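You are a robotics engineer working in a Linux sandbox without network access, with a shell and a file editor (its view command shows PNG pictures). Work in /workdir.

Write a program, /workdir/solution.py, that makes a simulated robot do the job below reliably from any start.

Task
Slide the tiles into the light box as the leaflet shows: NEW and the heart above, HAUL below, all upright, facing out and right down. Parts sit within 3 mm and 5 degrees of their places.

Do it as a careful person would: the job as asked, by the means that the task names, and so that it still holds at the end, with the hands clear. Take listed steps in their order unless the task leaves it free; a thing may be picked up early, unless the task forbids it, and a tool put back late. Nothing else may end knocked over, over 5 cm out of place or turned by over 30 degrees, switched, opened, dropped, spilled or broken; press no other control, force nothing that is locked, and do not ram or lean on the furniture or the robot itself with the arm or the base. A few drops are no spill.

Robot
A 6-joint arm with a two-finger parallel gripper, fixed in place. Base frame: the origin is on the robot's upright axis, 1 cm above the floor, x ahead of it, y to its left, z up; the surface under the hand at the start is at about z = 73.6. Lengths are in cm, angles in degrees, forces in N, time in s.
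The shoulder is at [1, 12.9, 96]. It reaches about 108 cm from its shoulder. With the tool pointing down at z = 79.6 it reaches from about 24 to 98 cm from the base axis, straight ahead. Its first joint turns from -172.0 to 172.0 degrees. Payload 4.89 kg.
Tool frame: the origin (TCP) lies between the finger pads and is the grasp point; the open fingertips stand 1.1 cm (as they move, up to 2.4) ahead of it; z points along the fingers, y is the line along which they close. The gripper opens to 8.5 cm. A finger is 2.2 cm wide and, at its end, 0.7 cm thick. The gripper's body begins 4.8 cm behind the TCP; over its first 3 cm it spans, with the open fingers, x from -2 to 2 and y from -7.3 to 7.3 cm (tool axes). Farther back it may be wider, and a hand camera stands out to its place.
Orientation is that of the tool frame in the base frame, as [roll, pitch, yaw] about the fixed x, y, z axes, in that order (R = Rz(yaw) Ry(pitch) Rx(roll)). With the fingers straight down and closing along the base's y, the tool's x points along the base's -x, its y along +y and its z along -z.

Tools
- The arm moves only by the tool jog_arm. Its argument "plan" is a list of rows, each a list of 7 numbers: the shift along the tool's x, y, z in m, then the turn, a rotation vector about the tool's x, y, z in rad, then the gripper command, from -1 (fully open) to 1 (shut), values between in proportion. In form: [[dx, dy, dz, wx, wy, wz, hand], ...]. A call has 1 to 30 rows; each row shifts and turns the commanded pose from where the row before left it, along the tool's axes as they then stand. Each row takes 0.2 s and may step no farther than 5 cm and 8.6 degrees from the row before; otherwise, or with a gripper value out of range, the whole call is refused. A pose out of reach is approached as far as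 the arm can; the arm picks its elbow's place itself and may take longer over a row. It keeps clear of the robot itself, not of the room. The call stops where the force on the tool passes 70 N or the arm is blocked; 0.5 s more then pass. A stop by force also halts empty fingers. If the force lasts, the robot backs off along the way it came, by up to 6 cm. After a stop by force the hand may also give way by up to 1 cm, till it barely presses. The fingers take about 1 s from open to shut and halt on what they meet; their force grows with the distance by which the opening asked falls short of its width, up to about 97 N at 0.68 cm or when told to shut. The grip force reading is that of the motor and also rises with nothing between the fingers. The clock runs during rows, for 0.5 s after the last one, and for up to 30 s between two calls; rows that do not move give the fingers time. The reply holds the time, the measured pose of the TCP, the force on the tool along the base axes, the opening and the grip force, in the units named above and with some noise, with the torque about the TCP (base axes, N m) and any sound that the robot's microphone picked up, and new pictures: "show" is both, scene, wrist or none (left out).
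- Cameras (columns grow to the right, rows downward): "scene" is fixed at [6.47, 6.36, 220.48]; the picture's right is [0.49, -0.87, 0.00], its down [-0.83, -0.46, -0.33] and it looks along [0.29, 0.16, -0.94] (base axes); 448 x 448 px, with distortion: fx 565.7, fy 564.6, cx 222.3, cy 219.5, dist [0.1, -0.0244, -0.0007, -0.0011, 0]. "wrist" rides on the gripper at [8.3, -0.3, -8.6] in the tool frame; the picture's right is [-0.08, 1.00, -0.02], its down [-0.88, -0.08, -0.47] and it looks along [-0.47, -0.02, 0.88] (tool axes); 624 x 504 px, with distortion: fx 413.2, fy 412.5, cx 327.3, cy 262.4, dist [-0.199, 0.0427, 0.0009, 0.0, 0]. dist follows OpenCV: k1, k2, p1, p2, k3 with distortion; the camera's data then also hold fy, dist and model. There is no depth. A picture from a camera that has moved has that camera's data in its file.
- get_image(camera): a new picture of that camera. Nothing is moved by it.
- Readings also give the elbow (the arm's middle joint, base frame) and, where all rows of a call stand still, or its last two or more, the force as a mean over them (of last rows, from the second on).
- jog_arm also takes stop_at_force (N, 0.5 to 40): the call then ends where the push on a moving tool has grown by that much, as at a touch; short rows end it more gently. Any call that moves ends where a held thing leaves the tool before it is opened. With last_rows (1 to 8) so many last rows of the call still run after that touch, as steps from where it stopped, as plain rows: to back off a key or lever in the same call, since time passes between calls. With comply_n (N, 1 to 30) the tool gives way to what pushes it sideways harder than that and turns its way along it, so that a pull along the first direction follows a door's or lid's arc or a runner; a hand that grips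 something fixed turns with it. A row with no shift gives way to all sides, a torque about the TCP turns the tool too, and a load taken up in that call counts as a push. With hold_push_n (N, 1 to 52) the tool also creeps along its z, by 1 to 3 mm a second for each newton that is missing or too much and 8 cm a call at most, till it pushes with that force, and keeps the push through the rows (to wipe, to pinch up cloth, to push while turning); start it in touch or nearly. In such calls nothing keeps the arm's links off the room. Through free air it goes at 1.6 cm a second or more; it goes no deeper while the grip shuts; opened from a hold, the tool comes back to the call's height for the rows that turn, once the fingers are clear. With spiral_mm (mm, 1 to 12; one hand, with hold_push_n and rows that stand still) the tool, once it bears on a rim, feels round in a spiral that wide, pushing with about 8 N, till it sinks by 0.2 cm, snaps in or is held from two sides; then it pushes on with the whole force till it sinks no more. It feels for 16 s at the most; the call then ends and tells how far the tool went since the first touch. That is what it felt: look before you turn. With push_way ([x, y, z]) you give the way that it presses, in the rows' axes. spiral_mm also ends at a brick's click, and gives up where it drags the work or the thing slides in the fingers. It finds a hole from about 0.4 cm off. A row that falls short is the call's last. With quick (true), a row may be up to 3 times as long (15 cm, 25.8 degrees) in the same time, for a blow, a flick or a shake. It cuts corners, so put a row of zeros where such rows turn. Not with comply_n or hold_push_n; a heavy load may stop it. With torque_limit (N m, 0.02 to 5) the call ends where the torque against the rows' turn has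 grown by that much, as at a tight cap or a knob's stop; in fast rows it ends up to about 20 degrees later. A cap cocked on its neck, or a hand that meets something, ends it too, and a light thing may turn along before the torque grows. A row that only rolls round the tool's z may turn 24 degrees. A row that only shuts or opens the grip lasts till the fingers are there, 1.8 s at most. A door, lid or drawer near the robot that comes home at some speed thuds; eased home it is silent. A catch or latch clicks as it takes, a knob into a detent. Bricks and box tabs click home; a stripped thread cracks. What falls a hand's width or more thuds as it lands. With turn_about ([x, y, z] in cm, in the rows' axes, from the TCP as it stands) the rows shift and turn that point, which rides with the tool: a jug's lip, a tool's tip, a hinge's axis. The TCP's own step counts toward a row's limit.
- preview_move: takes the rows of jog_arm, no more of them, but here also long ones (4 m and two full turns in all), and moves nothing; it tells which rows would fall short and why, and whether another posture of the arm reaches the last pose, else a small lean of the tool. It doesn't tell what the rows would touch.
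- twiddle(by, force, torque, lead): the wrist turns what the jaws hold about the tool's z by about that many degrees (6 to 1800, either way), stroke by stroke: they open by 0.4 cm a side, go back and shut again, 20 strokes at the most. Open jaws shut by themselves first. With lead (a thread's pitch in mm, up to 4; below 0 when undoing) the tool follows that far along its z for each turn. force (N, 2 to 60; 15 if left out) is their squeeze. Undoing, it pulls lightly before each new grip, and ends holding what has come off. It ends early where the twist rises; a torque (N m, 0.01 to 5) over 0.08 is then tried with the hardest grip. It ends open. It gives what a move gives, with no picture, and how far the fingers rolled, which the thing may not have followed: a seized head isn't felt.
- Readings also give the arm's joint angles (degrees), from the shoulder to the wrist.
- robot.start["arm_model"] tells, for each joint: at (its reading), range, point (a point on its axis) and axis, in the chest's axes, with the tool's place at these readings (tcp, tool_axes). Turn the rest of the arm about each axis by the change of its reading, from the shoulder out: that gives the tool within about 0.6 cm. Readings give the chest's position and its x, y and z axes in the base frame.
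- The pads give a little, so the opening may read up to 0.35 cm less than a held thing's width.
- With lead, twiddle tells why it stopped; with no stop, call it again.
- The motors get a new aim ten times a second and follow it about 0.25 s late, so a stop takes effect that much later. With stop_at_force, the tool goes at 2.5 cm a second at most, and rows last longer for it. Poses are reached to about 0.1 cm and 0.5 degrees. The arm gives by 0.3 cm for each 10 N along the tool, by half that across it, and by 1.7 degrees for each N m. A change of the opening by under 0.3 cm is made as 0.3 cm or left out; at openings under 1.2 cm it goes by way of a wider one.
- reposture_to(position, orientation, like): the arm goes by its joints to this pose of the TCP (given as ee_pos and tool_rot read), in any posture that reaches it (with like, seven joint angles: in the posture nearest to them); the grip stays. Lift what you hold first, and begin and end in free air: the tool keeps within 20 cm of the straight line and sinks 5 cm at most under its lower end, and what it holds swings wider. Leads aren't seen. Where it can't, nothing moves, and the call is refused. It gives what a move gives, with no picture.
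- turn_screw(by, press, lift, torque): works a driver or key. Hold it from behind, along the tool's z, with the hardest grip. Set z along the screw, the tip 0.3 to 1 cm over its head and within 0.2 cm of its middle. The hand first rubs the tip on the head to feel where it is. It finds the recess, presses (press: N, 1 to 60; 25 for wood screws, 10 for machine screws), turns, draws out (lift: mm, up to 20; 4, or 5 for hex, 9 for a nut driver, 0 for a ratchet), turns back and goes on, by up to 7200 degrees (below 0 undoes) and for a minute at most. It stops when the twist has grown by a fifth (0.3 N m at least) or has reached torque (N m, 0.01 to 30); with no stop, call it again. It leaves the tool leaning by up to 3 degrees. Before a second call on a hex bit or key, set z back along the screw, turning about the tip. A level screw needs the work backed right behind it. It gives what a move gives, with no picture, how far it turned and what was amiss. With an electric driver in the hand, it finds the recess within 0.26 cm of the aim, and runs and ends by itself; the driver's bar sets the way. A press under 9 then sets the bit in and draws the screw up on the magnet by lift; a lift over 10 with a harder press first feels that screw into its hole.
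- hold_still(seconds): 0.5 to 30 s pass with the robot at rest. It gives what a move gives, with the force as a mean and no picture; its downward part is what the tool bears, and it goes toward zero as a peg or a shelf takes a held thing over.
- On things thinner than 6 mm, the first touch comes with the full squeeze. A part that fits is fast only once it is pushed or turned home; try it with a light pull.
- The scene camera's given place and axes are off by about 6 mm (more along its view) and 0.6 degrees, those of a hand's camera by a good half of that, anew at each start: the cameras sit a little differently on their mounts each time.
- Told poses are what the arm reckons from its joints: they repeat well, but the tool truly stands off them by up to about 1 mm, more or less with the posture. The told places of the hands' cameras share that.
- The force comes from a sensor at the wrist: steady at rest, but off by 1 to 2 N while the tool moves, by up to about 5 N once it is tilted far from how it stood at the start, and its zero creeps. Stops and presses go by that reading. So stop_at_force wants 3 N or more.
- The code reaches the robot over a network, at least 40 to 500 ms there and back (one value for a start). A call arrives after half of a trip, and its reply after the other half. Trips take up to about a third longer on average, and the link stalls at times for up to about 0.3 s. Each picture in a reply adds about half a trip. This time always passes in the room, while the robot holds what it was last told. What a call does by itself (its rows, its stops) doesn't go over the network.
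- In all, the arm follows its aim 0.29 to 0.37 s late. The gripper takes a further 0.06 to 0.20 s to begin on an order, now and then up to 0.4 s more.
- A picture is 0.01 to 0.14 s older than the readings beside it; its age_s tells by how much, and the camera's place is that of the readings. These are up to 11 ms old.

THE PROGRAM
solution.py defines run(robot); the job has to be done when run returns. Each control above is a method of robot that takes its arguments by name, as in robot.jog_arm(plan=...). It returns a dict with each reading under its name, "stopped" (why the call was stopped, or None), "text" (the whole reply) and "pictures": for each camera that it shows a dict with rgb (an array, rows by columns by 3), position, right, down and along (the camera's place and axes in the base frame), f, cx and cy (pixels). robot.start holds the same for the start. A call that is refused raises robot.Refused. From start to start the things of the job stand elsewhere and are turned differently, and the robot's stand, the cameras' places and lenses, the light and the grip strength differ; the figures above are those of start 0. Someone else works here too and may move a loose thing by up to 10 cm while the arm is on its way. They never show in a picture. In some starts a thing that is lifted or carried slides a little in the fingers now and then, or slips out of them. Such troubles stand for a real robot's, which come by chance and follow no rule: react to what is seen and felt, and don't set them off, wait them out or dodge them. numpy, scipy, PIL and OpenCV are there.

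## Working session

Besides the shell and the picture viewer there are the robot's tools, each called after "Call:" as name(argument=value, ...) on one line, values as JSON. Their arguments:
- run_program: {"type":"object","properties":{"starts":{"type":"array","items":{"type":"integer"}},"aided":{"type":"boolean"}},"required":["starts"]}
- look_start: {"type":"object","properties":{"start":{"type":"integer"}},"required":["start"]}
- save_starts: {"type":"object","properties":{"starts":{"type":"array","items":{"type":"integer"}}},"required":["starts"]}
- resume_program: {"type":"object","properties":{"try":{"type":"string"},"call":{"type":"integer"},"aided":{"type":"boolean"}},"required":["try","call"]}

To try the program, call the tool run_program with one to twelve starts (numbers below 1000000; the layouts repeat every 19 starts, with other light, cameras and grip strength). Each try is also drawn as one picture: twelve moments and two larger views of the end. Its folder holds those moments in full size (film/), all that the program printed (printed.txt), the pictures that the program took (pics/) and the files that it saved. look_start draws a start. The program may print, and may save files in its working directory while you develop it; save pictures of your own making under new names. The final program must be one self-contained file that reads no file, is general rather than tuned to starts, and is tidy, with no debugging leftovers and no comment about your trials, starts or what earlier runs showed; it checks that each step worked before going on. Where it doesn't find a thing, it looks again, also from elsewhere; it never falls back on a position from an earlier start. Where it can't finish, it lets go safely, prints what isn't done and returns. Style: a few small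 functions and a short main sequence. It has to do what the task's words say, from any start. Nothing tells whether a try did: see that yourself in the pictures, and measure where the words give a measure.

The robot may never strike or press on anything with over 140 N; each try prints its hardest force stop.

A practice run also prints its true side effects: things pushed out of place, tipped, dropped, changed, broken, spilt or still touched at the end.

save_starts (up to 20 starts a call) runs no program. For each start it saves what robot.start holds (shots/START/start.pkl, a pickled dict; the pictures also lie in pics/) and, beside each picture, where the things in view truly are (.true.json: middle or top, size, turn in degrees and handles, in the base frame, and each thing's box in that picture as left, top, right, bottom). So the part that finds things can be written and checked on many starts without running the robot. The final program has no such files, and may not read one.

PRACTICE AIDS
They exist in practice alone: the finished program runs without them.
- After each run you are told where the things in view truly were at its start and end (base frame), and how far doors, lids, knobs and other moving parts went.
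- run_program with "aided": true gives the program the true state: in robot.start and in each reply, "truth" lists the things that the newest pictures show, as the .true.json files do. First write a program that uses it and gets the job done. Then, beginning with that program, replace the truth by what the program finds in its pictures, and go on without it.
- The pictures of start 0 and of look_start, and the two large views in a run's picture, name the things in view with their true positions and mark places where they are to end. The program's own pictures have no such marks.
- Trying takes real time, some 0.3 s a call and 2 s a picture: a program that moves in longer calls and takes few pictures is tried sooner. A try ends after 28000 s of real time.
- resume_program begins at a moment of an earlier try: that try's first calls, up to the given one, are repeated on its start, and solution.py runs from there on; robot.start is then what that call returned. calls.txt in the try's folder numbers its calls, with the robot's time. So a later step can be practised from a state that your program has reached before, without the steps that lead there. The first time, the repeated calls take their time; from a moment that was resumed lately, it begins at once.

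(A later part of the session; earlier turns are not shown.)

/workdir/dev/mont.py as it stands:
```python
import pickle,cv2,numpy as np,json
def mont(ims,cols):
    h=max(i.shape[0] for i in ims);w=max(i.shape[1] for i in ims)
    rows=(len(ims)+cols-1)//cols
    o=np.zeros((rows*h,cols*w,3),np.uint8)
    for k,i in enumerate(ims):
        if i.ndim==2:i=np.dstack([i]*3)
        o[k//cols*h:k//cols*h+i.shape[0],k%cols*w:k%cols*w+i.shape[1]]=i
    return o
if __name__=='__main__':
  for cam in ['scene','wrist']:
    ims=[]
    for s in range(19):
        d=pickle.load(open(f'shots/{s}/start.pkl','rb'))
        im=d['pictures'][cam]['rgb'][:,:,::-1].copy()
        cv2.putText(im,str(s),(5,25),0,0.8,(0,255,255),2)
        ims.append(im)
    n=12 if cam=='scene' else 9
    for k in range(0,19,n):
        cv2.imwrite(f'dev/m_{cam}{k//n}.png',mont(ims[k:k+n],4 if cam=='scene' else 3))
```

View /workdir/dev/m_scene0.png

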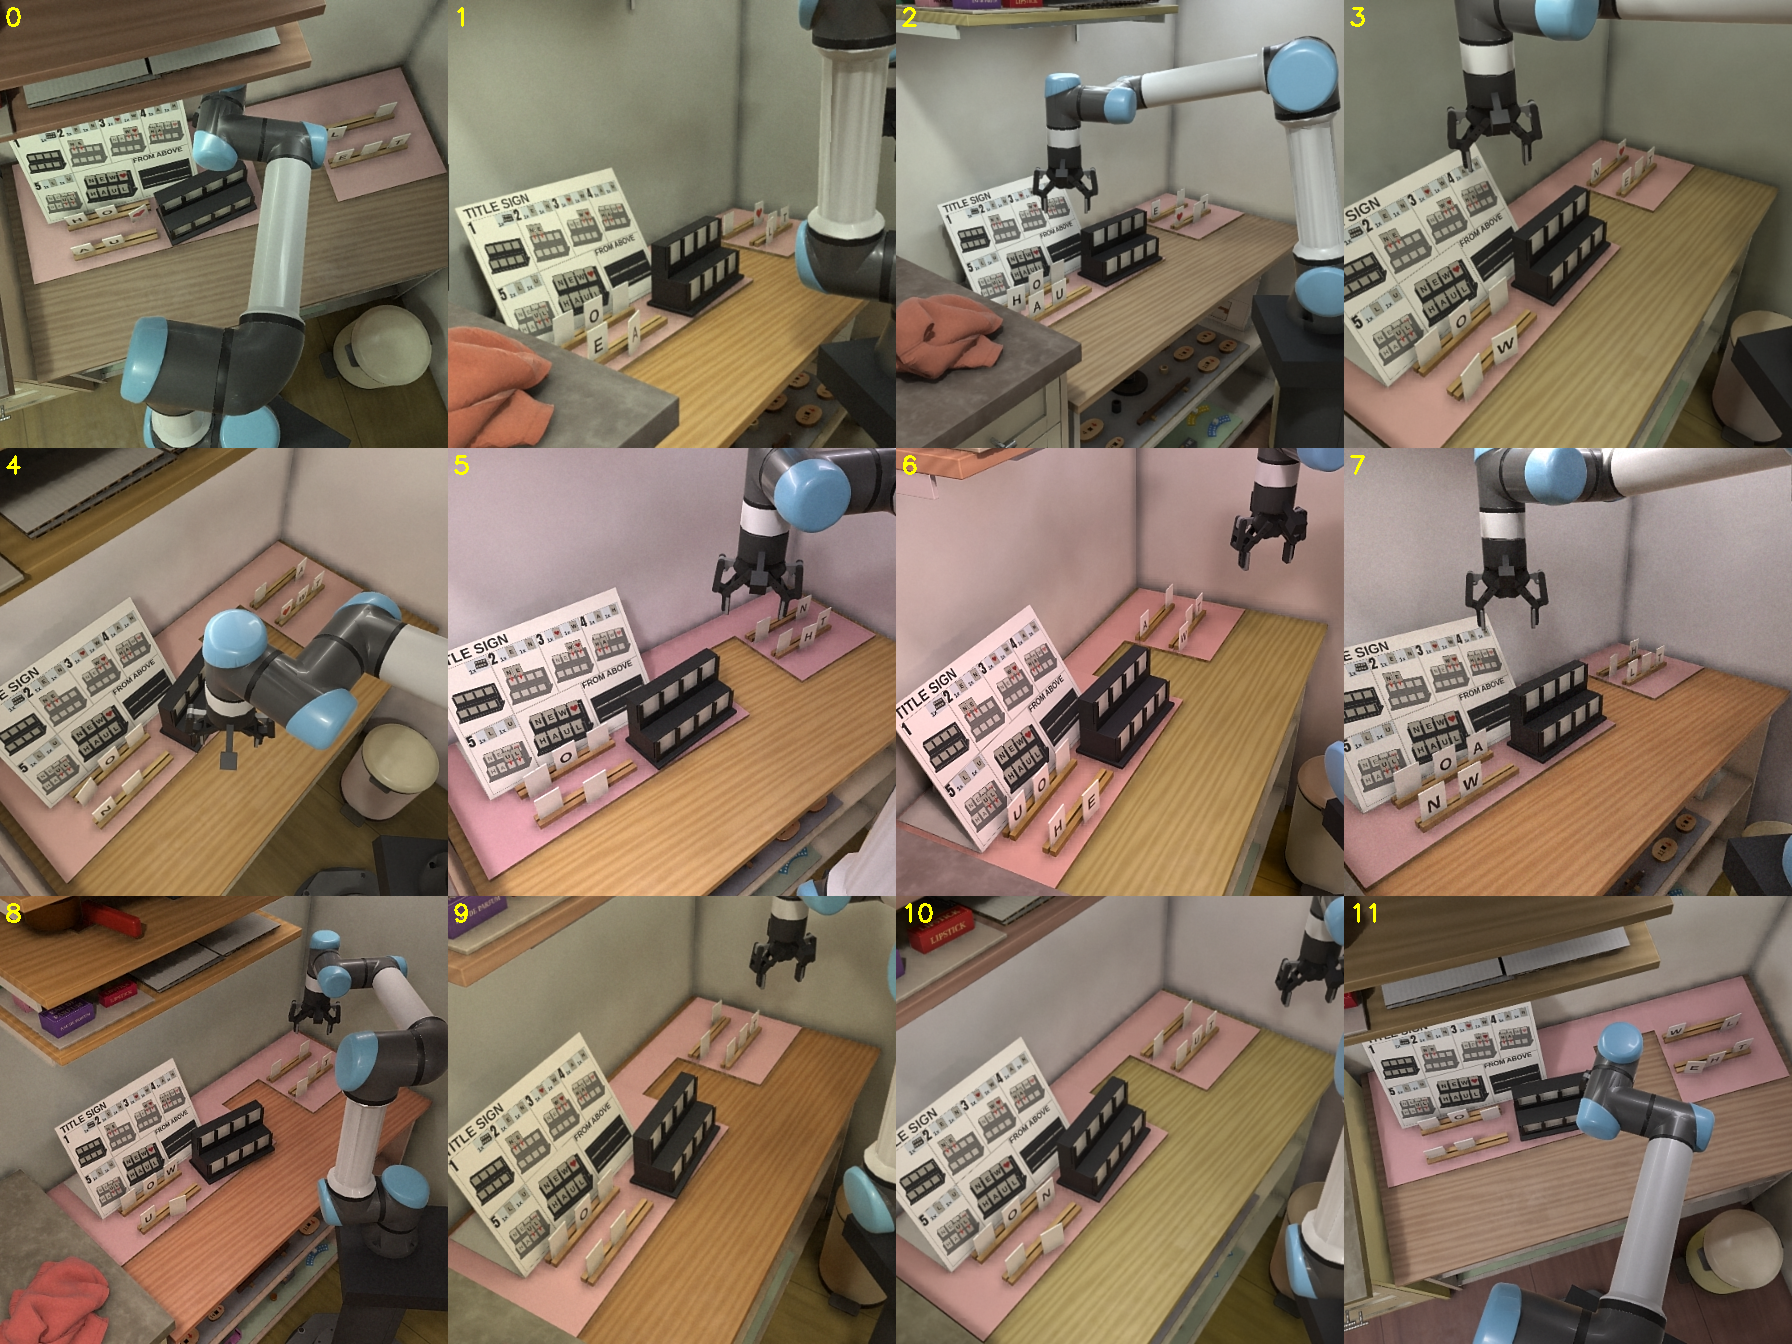

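View /workdir/dev/m_scene1.png

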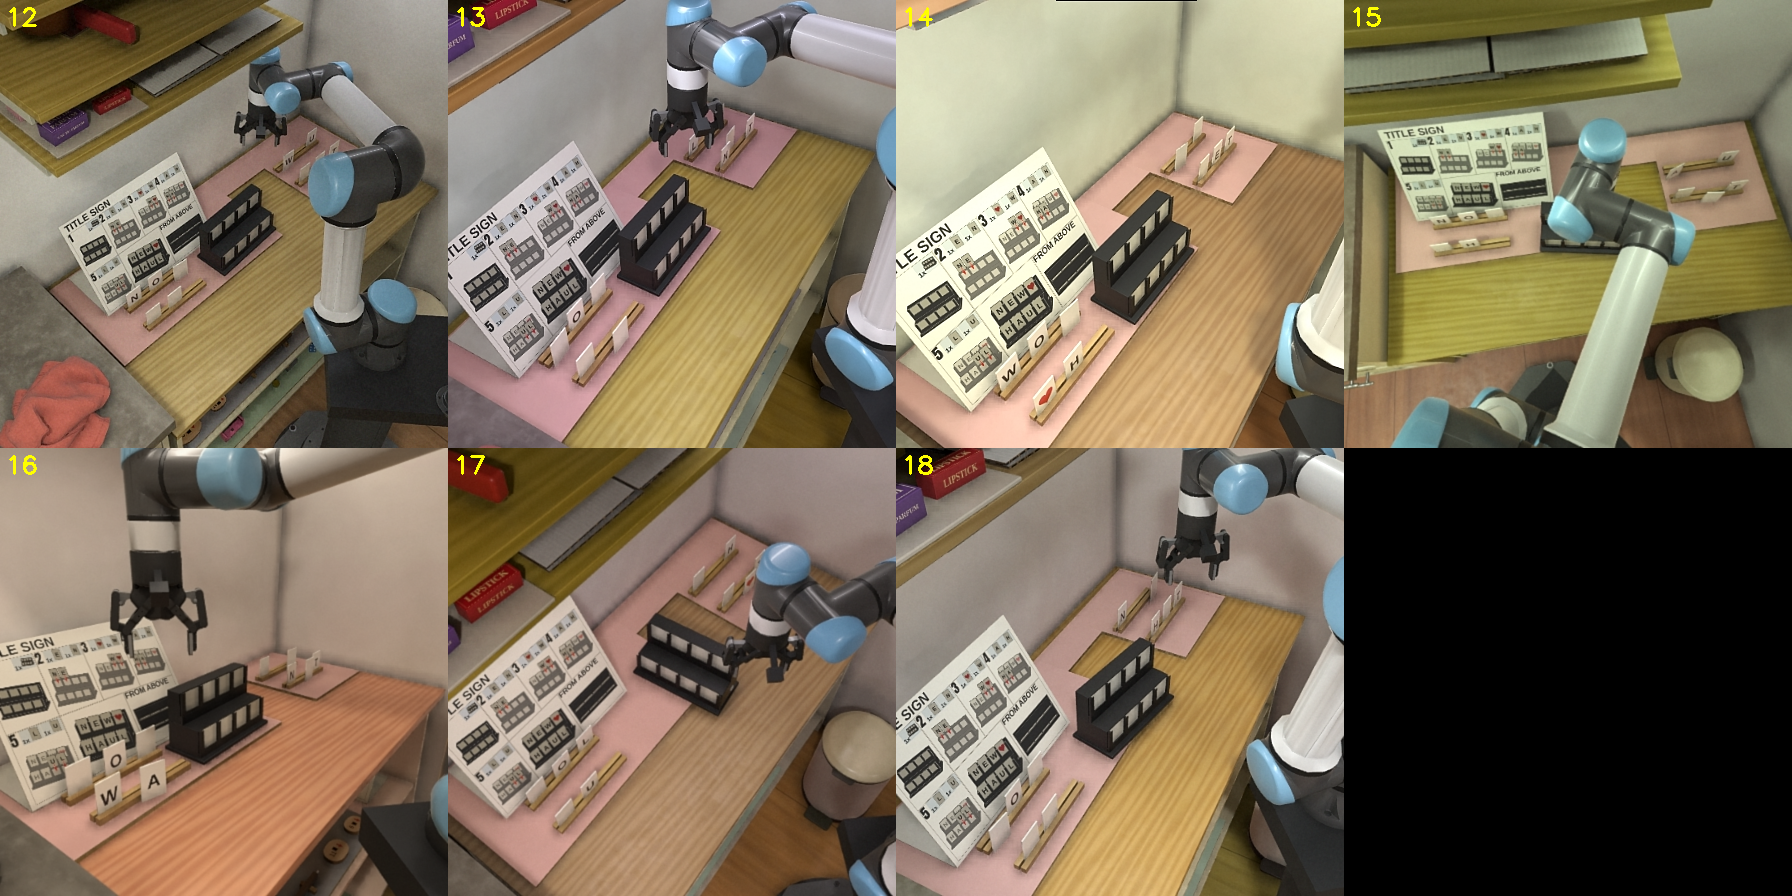

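```bash
cd /workdir; python3 - <<'E'
import json,pickle,numpy as np
for s in range(19):
    T={}
    for c in ['scene','wrist']:
        for t in json.load(open(f'shots/{s}/pics/000_{c}.true.json'))['things']: T[t['name']]=t
    if 'pink backdrop board' not in T: continue
    b=T['pink backdrop board'];a=np.radians(b['yaw']);R=np.array([[np.cos(a),np.sin(a)],[-np.sin(a),np.cos(a)]])
    f=lambda p:np.round(R@(np.array(p[:2])-b['centre'][:2]),1).tolist()
    print(s,'base',f([0,0]),'box',f(T['light box']['centre']),T['light box']['yaw']-b['yaw'],'leaf',f(T['title sign leaflet']['centre']) if 'title sign leaflet' in T else '')
    print('    ',sorted([f(t['centre'])+[(t['yaw']-b['yaw']+90)%180-90] for n,t in T.items() if 'tile' in n]))
E
cat > solution.py <<'E'
import numpy as np, pickle, time
from scipy.spatial.transform import Rotation as Rot

def pose(r):
    return np.array(r['ee_pos']), Rot.from_euler('xyz', r['tool_rot'], degrees=True).as_matrix()

def tool(yaw, tilt=0):
    # camera looks toward yaw
    return Rot.from_euler('z', yaw, degrees=True).as_matrix() @ Rot.from_euler('y', -tilt, degrees=True).as_matrix() @ np.diag([-1., 1, -1])

class Arm:
    def __init__(s, robot):
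        s.robot = robot; s.last = robot.start; s.grip = -1; s.log=[]
    def go(s, p, R, show=None):
        p0, R0 = pose(s.last)
        w = Rot.from_matrix(R0.T @ R).as_rotvec()
        n = int(max(np.linalg.norm(p - p0) / 4, np.degrees(np.linalg.norm(w)) / 8)) + 1
        rows = []
        for i in range(n):
            Ri = R0 @ Rot.from_rotvec(w * i / n).as_matrix()
            rows.append([*(Ri.T @ (p - p0) / n / 100), *(w / n), s.grip])
        rows += [[0]*6+[s.grip]]*2
        kw = {'show': show} if show else {}
        s.last = s.robot.jog_arm(plan=[[float(x) for x in r] for r in rows], **kw)
        q, Q = pose(s.last)
        print('go', np.round(p,2), np.round(q-p,2), np.round(np.degrees(Rot.from_matrix(R.T@Q).as_rotvec()),2), s.last['stopped'], s.last['joint angles'], s.last['t'])
        s.log.append(s.last)

def run(robot):
    T = {t['name']: t for t in robot.start['truth']}
    a = Arm(robot)
    box = T['light box']; leaf = T['title sign leaflet']
    y = leaf['yaw'] + 90
    d = lambda y: np.array([np.cos(np.radians(y)), np.sin(np.radians(y)), 0])
    Z = np.array([0, 0, 1.])
    L = np.array(leaf['centre']); B = np.array(box['centre'])
    a.go(L - 24*d(y) + 20*Z, tool(y, 15), 'both')
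    print(a.last['text'])
    a.go(L - 14*d(y) + 16*Z + 8*d(y-90), tool(y, 15), 'wrist')
    a.go(L - 14*d(y) + 16*Z - 8*d(y-90), tool(y, 15), 'wrist')
    a.go(L - 18*d(y) + 8*Z, tool(y, 0), 'both')
    a.go(L - 20*d(y) + 20*Z, tool(y, 0))
    yb = box['yaw'] + 90
    a.go(B - 15*d(yb) + 20*Z, tool(yb, 10), 'both')
    a.go(B - 20*d(yb) + 5*Z, tool(yb, 30), 'wrist')
    a.go(B - 5*d(yb) + 14*Z, tool(yb, 0), 'wrist')
    a.go(B + 4*d(yb) + 14*Z, tool(yb, 0), 'wrist')
    a.go(B + 8*d(yb) + 16*Z, tool(yb, -20), 'both')
    a.go(B + 14*Z + 3*d(yb-90), tool(yb-90, 0), 'both')
    a.go(B + 11*Z + 3*d(yb-90) - 4*d(yb), tool(yb-90, 0), 'wrist')
    a.go(B + 14*Z - 14*d(yb-90), tool(yb-90, 0), 'wrist')
    a.grip = 1
    a.go(B + 20*Z, tool(yb-90, 0), 'both')
    a.go(B + 20*Z, tool(yb-90, 0), 'both')
    print(robot.preview_move(plan=[[0,0,0,0,0,3.1,1]]))
    print(robot.preview_move(plan=[[-0.8,0,0,0,0,0,1]]))
    print({k:v for k,v in robot.get_image(camera='wrist').items() if k not in ('pictures','truth')})
    print({k:v for k,v in robot.hold_still(seconds=0.5).items() if k not in ('pictures','truth')})
    pickle.dump(a.log, open('log.pkl', 'wb'))
E
```

```text
0 base [-20.1, -70.6] box [-9.3, -9.8] 9.0 leaf [-29.9, 7.5]
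     [[-43.1, -12.7, 0.0], [-43.0, -4.1, 0.0], [-35.1, -12.8, 0.0], [-35.0, -4.2, 0.0], [-27.1, -7.0, 16.0], [30.4, -6.8, 0.0], [30.9, 0.4, -8.0], [38.4, -6.8, 0.0], [46.5, 3.1, 0.0]]
3 base [-10.5, -70.8] box [-6.9, -9.8] 0.0 leaf [-30.1, 7.0]
     [[-43.1, -15.4, 8.0], [-43.0, -4.8, 0.0], [-35.0, -4.7, 0.0], [-34.8, -15.8, -18.0], [-25.8, -6.5, -2.0], [30.5, 3.7, 0.0], [30.6, -6.3, 0.0], [38.6, -6.2, 0.0], [46.4, 3.9, 0.0]]
5 base [-15.7, -74.7] box [-8.3, -11.0] 5.0 leaf 
     [[-42.8, -13.3, 0.0], [-42.1, -6.9, 4.0], [-33.9, -15.3, 0.0], [-26.9, -4.7, 0.0], [30.2, 1.3, -2.0], [30.6, -6.3, 0.0], [37.9, -8.4, -8.0], [47.4, 1.6, -3.0]]
7 base [-17.3, -75.7] box [-6.4, -9.8] 3.0 leaf [-29.9, 7.5]
     [[-43.0, -12.7, 0.0], [-43.0, -4.3, 0.0], [-35.0, -12.8, -1.0], [-35.0, -4.3, 0.0], [-27.0, -4.4, 0.0], [30.5, -6.6, 0.0], [30.8, 0.5, 10.0], [38.5, -6.7, 0.0], [46.6, 3.2, 0.0]]
11 base [-18.9, -76.0] box [-7.7, -10.4] -4.0 leaf 
     [[-43.0, -13.1, 0.0], [-43.0, -4.6, 0.0], [-34.9, -13.1, 0.0], [-26.6, -6.3, 2.0], [30.5, 3.5, 0.0], [31.6, -8.8, -17.0], [38.0, -8.1, 1.0], [46.4, 1.6, 7.0]]
12 base [-12.4, -66.4] box [-5.7, -9.6] 3.0 leaf 
     [[-43.0, -4.6, 0.0], [-42.9, -13.1, 0.0], [-35.0, -13.1, 0.0], [-27.2, -6.8, -5.0], [30.5, -6.4, 0.0], [31.6, 1.8, -2.0], [38.5, -6.4, 0.0], [46.5, 3.7, 0.0]]
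13 base [-15.2, -70.1] box [-7.0, -9.7] 0.0 leaf [-30.0, 7.4]
     [[-43.0, -12.8, 0.0], [-42.8, -6.3, 3.0], [-35.0, -4.4, 0.0], [-34.3, -15.2, 1.0], [-27.0, -4.4, 0.0], [30.5, -6.6, 0.0], [30.5, 3.4, 0.0], [37.8, -4.5, 2.0]]
15 base [-19.9, -70.6] box [-1.8, -14.1] -10.0 leaf [-30.0, 7.2]
     [[-43.0, -13.0, 0.0], [-43.0, -4.6, 0.0], [-35.0, -13.0, 0.0], [-27.0, -4.5, 0.0], [29.6, 1.1, 19.0], [30.5, -6.5, 0.0], [38.7, -8.8, -7.0], [46.5, 3.6, 0.0]]
18 base [-10.2, -65.5] box [-1.1, -13.0] -10.0 leaf 
     [[-42.7, -6.8, -6.0], [-41.9, -13.2, 0.0], [-34.9, -13.2, 0.0], [-26.9, -4.7, 0.0], [30.5, 3.6, 0.0], [30.6, -6.3, 0.0], [38.6, -6.3, 0.0], [47.7, 1.8, 5.0]]
```

Call:
run_program(starts=[0], aided=true)

```text
start 0: the program ran to its end; ended at 37 s after 19 calls; force stops 0; side effects: none; picture: runs/003_start0/film.png
truly, at the start (base frame, cm): light box middle [50.0, 36.2, 81.7], turned -35.0 degrees; letter n tile middle [86.4, 5.2, 78.0], turned 136.0 degrees; letter e tile middle [80.7, 10.8, 78.0], turned -44.0 degrees; letter w tile middle [99.1, 6.7, 78.0], turned 136.0 degrees; heart tile middle [39.1, 50.6, 78.0], turned -28.0 degrees; letter h tile middle [29.7, 63.7, 78.0], turned -44.0 degrees; letter a tile middle [23.7, 57.6, 78.0], turned -44.0 degrees; letter u tile middle [29.4, 52.0, 78.0], turned -44.0 degrees; letter l tile middle [86.0, 15.6, 78.0], turned -52.0 degrees; pink backdrop board middle [63.5, 36.8, 74.7], turned -44.0 degrees; white carton right bottom flap middle [53.1, 34.6, 147.5], turned to -0.0 degrees (shut 90.0, open 0.0); white carton back bottom flap middle [52.2, 34.9, 148.3], turned to 0.0 degrees (shut 90.0, open 0.0); title sign leaflet middle [47.2, 63.0, 87.7], turned -44.0 degrees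; letter o tile middle [35.4, 58.1, 78.0], turned -44.0 degrees; white carton front bottom flap middle [39.1, 47.8, 147.2], turned to 0.0 degrees (shut 90.0, open 0.0)
truly, at the end (base frame, cm): light box middle [50.0, 36.2, 81.7], turned -35.0 degrees; letter n tile middle [86.4, 5.2, 78.0], turned 136.0 degrees; letter e tile middle [80.7, 10.8, 78.0], turned -44.0 degrees; letter w tile middle [99.1, 6.7, 78.0], turned 136.0 degrees; heart tile middle [39.1, 50.6, 78.0], turned -28.0 degrees; letter h tile middle [29.7, 63.7, 78.0], turned -44.0 degrees; letter a tile middle [23.7, 57.6, 78.0], turned -44.0 degrees; letter u tile middle [29.4, 52.0, 78.0], turned -44.0 degrees; letter l tile middle [86.0, 15.6, 78.0], turned -52.0 degrees; pink backdrop board middle [63.5, 36.8, 74.7], turned -44.0 degrees; title sign leaflet middle [47.2, 63.0, 87.7], turned -44.0 degrees; letter o tile middle [35.4, 58.1, 78.0], turned -44.0 degrees
truly, parts that move: white carton right bottom flap turns from 90 (shut) to 0 (open) degrees: -0 at the start, -0 to -0 on the way, -0 at the end; white carton back bottom flap turns from 90 (shut) to 0 (open) degrees: 0 at the start, 0 to 0 on the way, 0 at the end; white carton front bottom flap turns from 90 (shut) to 0 (open) degrees: 0 at the start, 0 to 0 on the way, 0 at the end; white carton left bottom flap turns from 90 (shut) to 0 (open) degrees: 0 at the start, 0 to 0 on the way, 0 at the end
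.7], 'size': [25.3, 11.6, 14.6], 'yaw': -35.0, 'tilt': 0, 'foot_top_z': [74.4, 89.0]}, {'name': 'letter n tile', 'centre': [86.4, 5.2, 78.0], 'size': [5.0, 0.3, 7.2], 'yaw': 136.0, 'tilt': 0, 'foot_top_z': [74.4, 81.6]}, {'name': 'letter e tile', 'centre': [80.7, 10.8, 78.0], 'size': [5.0, 0.3, 7.2], 'yaw': -44.0, 'tilt': 0, 'foot_top_z': [74.4, 81.6]}, {'name': 'letter w tile', 'centre': [99.1, 6.7, 78.0], 'size': [5.0, 0.3, 7.2], 'yaw': 136.0, 'tilt': 0, 'foot_top_z': [74.4, 81.6]}, {'name': 'heart tile', 'centre': [39.1, 50.6, 78.0], 'size': [5.0, 0.3, 7.2], 'yaw': -28.0, 'tilt': 0, 'foot_top_z': [74.4, 81.6]}, {'name': 'letter h tile', 'centre': [29.7, 63.7, 78.0], 'size': [5.0, 0.3, 7.2], 'yaw': -44.0, 'tilt': 0, 'foot_top_z': [74.4, 81.6]}, {'name': 'letter a tile', 'centre': [23.7, 57.6, 78.0], 'size': [5.0, 0.3, 7.2], 'yaw': -44.0, 'tilt': 0, 'foot_top_z': [74.4, 81.6]}, {'name': 'letter u tile', 'centre': [29.4, 52.0, 78.0], 'size': [5.0, 0.3, 7.2], 'yaw': -44.0, 'tilt': 0, 'foot_top_z': [74.4, 81.6]}, {'name': 'letter l tile', 'centre': [86.0, 15.6, 78.0], 'size': [5.0, 0.3, 7.2], 'yaw': -52.0, 'tilt': 0, 'foot_top_z': [74.4, 81.6]}, {'name': 'pink backdrop board', 'centre': [63.5, 36.8, 74.7], 'size': [115.0, 35.0, 2.3], 'yaw': -44.0, 'tilt': 0, 'foot_top_z': [73.5, 75.8]}, {'name': 'title sign leaflet', 'centre': [47.2, 63.0, 87.7], 'size': [42.0, 19.3, 26.5], 'yaw': -44.0, 'tilt': 0, 'foot_top_z': [74.4, 101.0]}, {'name': 'letter o tile', 'centre': [35.4, 58.1, 78.0], 'size': [5.0, 0.3, 7.2], 'yaw': -44.0, 'tilt': 0, 'foot_top_z': [74.4, 81.6]}], 'pictures': {}}
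{'stopped': None, 'text': 'taken', 'taken': ''}
{'stopped': None, 'text': 't: 36.7\nee_pos: [49.99, 36.26, 101.67]\ntool_rot: [-179.9, 0.1, 144.9]\nwrist_force: [0.1, 0.1, -0.1]\nmean force: [0.21, 0.02, -0.15]\nft_torque: [-0.02, 0.04, -0.01]\ngripper_width: 0.0\nfinger_force: 72.7\njoint angles: [25.9, 10.9, 0.0, 96.7, 107.5, 90.1, 61.1]\nelbow: [12.9, 4.2, 137.69]\nchest position: [-0.01, -0.01, 96.0]\nchest axes: [[1.0, 0.0, 0.0], [0.0, 1.0, 0.0], [0.0, 0.0, 1.0]]', 't': 36.7, 'ee_pos': [49.99, 36.26, 101.67], 'tool_rot': [-179.9, 0.1, 144.9], 'wrist_force': [0.1, 0.1, -0.1], 'mean force': [0.21, 0.02, -0.15], 'ft_torque': [-0.02, 0.04, -0.01], 'gripper_width': 0.0, 'finger_force': 72.7, 'joint angles': [25.9, 10.9, 0.0, 96.7, 107.5, 90.1, 61.1], 'elbow': [12.9, 4.2, 137.69], 'chest position': [-0.01, -0.01, 96.0], 'chest axes': [[1.0, 0.0, 0.0], [0.0, 1.0, 0.0], [0.0, 0.0, 1.0]]}
```

```bash
cd /workdir; ls -R runs/003_start0; cut -c1-420 runs/003_start0/printed.txt; cat runs/003_start0/calls.txt | cut -c1-200
```

```text
runs/003_start0:
calls.txt
film
film.png
log.pkl
pics
printed.txt
solution.py

runs/003_start0/film:
00_0s.png
01_3s.png
02_9s.png
03_9s.png
04_14s.png
05_21s.png
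06_23s.png
07_26s.png
08_33s.png
09_33s.png
10_35s.png
11_37s.png

runs/003_start0/pics:
000_scene.json
000_scene.png
000_wrist.json
000_wrist.png
001_scene.json
001_scene.png
001_wrist.json
001_wrist.png
002_wrist.json
002_wrist.png
003_wrist.json
003_wrist.png
004_scene.json
004_scene.png
004_wrist.json
004_wrist.png
006_scene.json
006_scene.png
006_wrist.json
006_wrist.png
007_wrist.json
007_wrist.png
008_wrist.json
008_wrist.png
009_wrist.json
009_wrist.png
011_scene.json
011_scene.png
011_wrist.json
011_wrist.png
012_scene.json
012_scene.png
012_wrist.json
012_wrist.png
013_wrist.json
013_wrist.png
014_wrist.json
014_wrist.png
015_scene.json
015_scene.png
015_wrist.json
015_wrist.png
016_scene.json
016_scene.png
016_wrist.json
016_wrist.png
019_wrist.json
019_wrist.png
go [ 30.53  45.74 107.7 ] [-0.02  0.01 -0.01] [0.08 0.   0.29] None [47.0, -5.0, 0.0, 109.5, 119.5, 90.3, 1.3] 2.6
t: 2.6
ee_pos: [30.51, 45.75, 107.69]
tool_rot: [180.0, 15.0, -134.3]
wrist_force: [0.4, -0.2, 0.4]
mean force: [0.19, 0.25, 0.39]
ft_torque: [-0.01, 0.05, 0.01]
gripper_width: 8.53
finger_force: 0.1
joint angles: [47.0, -5.0, 0.0, 109.5, 119.5, 90.3, 1.3]
elbow: [3.0, -2.21, 138.3]
joints allow a turn about the tool's z of: [170.0, -170.0]
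chest position: [-0.01, -0.01, 96.0]
chest axes: [[1.0, 0.0, 0.0], [0.0, 1.0, 0.0], [0.0, 0.0, 1.0]]
go [ 43.23  47.37 103.7 ] [ 0.03  0.06 -0.01] [-0.15  0.   -0.19] None [38.1, 8.1, 0.0, 102.2, 125.1, 87.9, -7.8] 4.9
go [ 31.72  58.49 103.7 ] [-0.01  0.01 -0.02] [-0.03  0.   -0.1 ] None [55.0, 13.3, 0.0, 95.8, 123.9, 92.3, 8.6] 7.0
go [34.7  50.05 95.7 ] [ 0.   -0.03  0.02] [-0.1 -0.1  0.1] None [46.7, 14.8, 0.0, 101.2, 116.1, 89.9, 0.8] 9.0
go [ 33.31  48.61 107.7 ] [-0.05  0.05  0.  ] [0.3 0.2 0.1] None [47.0, 7.5, 0.0, 91.6, 98.9, 90.2, 1.1] 11.3
go [ 41.4   23.91 101.7 ] [ 0.    0.06 -0.08] [-0.22 -0.2  -0.1 ] None [11.5, -14.2, 0.0, 123.6, 116.7, 82.9, -43.1] 13.9
go [38.53 19.82 86.7 ] [ 0.1  -0.07 -0.03] [-0.1  -0.   -0.17] None [-8.2, -9.7, 0.0, 156.3, 161.1, 63.5, -60.0] 16.2
go [47.13 32.1  95.7 ] [-0.02  0.03  0.11] [0.2 0.2 0.3] None [23.2, 7.7, 0.0, 109.8, 117.5, 90.3, -31.5] 18.6
go [52.29 39.48 95.7 ] [ 0.06  0.03 -0.06] [-0.  -0.3 -0.2] None [27.7, 18.8, 0.0, 96.1, 115.1, 89.8, -27.5] 20.6
go [54.59 42.75 97.7 ] [-0.02 -0.02 -0.05] [ 0.03  0.1  -0.09] None [32.3, 33.8, 0.0, 67.5, 82.7, 97.7, -21.5] 22.5
go [52.46 34.48 95.7 ] [-0.03  0.01  0.08] [-0.2  0.1  0.2] None [23.1, 14.9, 0.0, 101.0, 116.0, 89.8, 58.4] 26.4
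go [50.16 31.2  92.7 ] [-0.03 -0.06 -0.02] [ 0.4 -0.1  0.2] None [21.0, 12.4, 0.0, 109.3, 121.4, 90.3, 56.2] 28.3
go [38.53 44.23 95.7 ] [-0.05 -0.02  0.05] [-0.2  0.  -0.3] None [39.5, 11.1, 0.0, 105.9, 117.2, 89.9, 74.2] 30.6
go [ 50.   36.2 101.7] [ 0.06 -0.08 -0.01] [0.1 0.  0.1] None [25.8, 10.9, 0.0, 96.7, 107.5, 90.1, 60.9] 32.8
go [ 50.   36.2 101.7] [-0.01  0.06 -0.03] [ 0.1 -0.1  0.1] None [25.9, 10.9, 0.0, 96.7, 107.5, 90.1, 61.1] 34.5
{'stopped': None, 'text': 'would fall short: row 1 (row 1: joint 6 at its end (1 is at the shoulder); short by 0.2 cm and 63.0 degrees; another posture of the arm reaches the last pose)', 'would fall short': 'row 1 (row 1: joint 6 at its end (1 is at the shoulder); short by 0.2 cm and 63.0 degrees; another posture of the arm reaches the last pose)', 'truth': [{'name': 'light box', 'centre': [50.0, 36.2, 81.7], 'size'
{'stopped': None, 'text': 'would fall short: row 1 (row 1: joint 3 at its end (1 is at the shoulder); short by 27.5 cm and 0.0 degrees; no clear posture reaches the last pose from here)', 'would fall short': 'row 1 (row 1: joint 3 at its end (1 is at the shoulder); short by 27.5 cm and 0.0 degrees; no clear posture reaches the last pose from here)', 'truth': [{'name': 'light box', 'centre': [50.0, 36.2, 81.7], 'size'
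{'stopped': None, 'text': 'taken', 'taken': ''}
{'stopped': None, 'text': 't: 36.7\nee_pos: [49.99, 36.26, 101.67]\ntool_rot: [-179.9, 0.1, 144.9]\nwrist_force: [0.1, 0.1, -0.1]\nmean force: [0.21, 0.02, -0.15]\nft_torque: [-0.02, 0.04, -0.01]\ngripper_width: 0.0\nfinger_force: 72.7\njoint angles: [25.9, 10.9, 0.0, 96.7, 107.5, 90.1, 61.1]\nelbow: [12.9, 4.2, 137.69]\nchest position: [-0.01, -0.01, 96.0]\nchest axes: [[1.0, 0.0, 0.0], [0.0, 1.0, 0.0], [0.0, 0.0, 1
1 2.6 s jog_arm
2 4.9 s jog_arm
3 7.0 s jog_arm
4 9.0 s jog_arm
5 11.3 s jog_arm
6 13.9 s jog_arm
7 16.2 s jog_arm
8 18.6 s jog_arm
9 20.6 s jog_arm
10 22.5 s jog_arm
11 26.4 s jog_arm
12 28.3 s jog_arm
13 30.6 s jog_arm
14 32.8 s jog_arm
15 34.5 s jog_arm
16 35.0 s preview_move
17 35.2 s preview_move
18 35.4 s get_image
19 36.7 s hold_still
```

View /workdir/runs/003_start0/film.png

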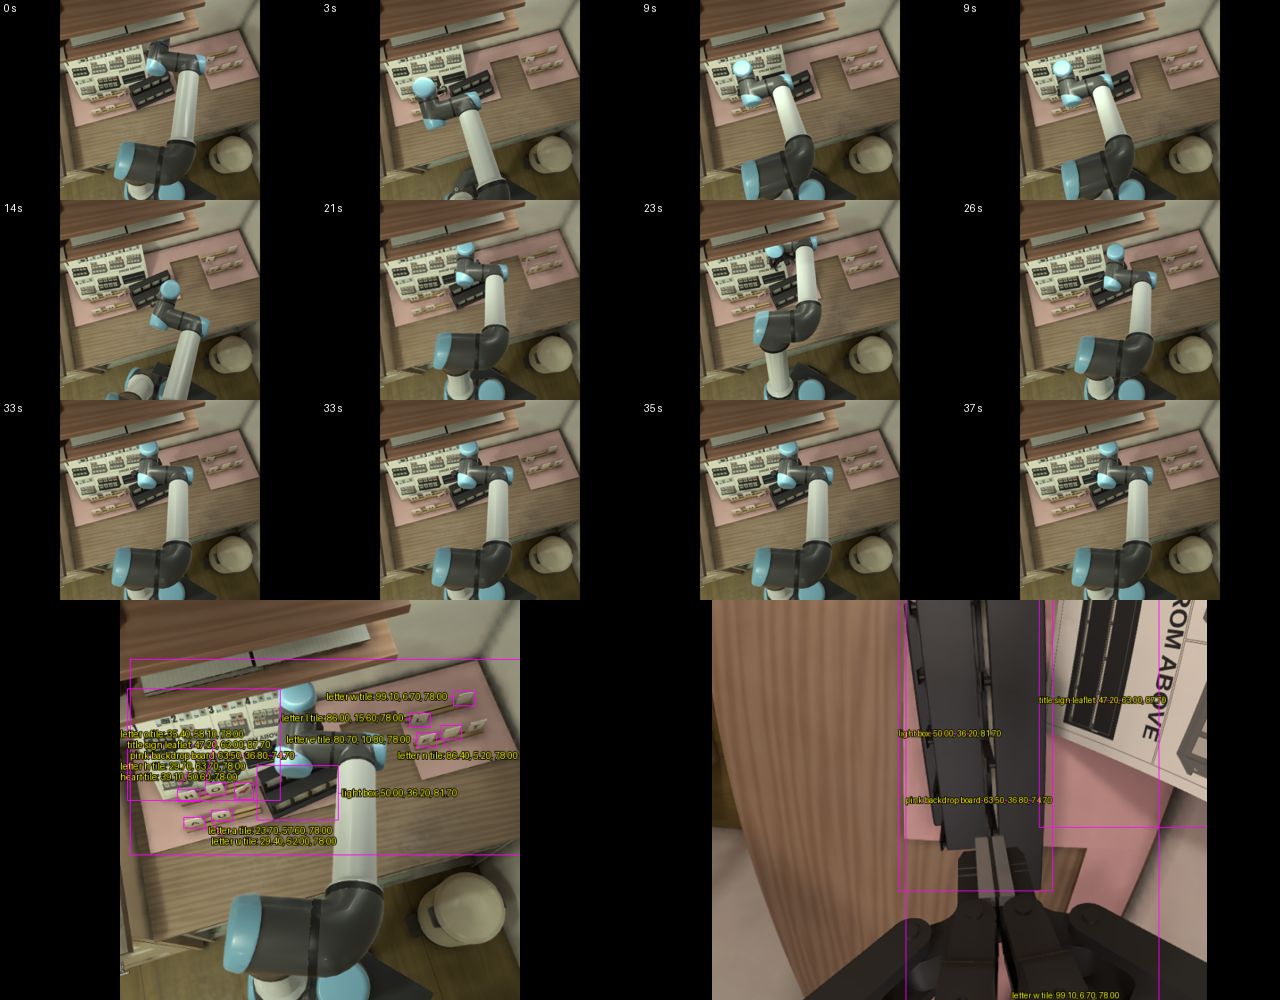

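```bash
cd /workdir; cat > dev/show.py <<'E'
import sys,cv2,glob,os
sys.path.insert(0,'/workdir/dev')
from mont import mont
# show.py out run cols scale rot ids...
out,run,cols,sc,rot=sys.argv[1:6]
ims=[]
ids=sys.argv[6:]
fs=[f'{run}/pics/{int(i):03d}_wrist.png' if i.isdigit() else f'{run}/pics/{int(i[:-1]):03d}_scene.png' for i in ids] if ids else sorted(glob.glob(f'{run}/pics/*_wrist.png'))
for f in fs:
    im=cv2.imread(f)
    if im is None: continue
    if rot=='1' and 'wrist' in f: im=im[::-1,::-1].copy()
    im=cv2.resize(im,None,fx=float(sc),fy=float(sc),interpolation=cv2.INTER_CUBIC if float(sc)>1 else cv2.INTER_AREA)
    cv2.putText(im,os.path.basename(f)[:3],(5,20),0,0.6,(0,255,255),2)
    ims.append(im)
cv2.imwrite(out,mont(ims,int(cols)))
E
python3 dev/show.py dev/a.png runs/003_start0 2 1.5 1 1 2 3 4; python3 dev/show.py dev/b.png runs/003_start0 2 1.5 1 6 7 8 9;  python3 dev/show.py dev/c.png runs/003_start0 2 1.5 1 11 12 13 14
```

```text
(no output)
```

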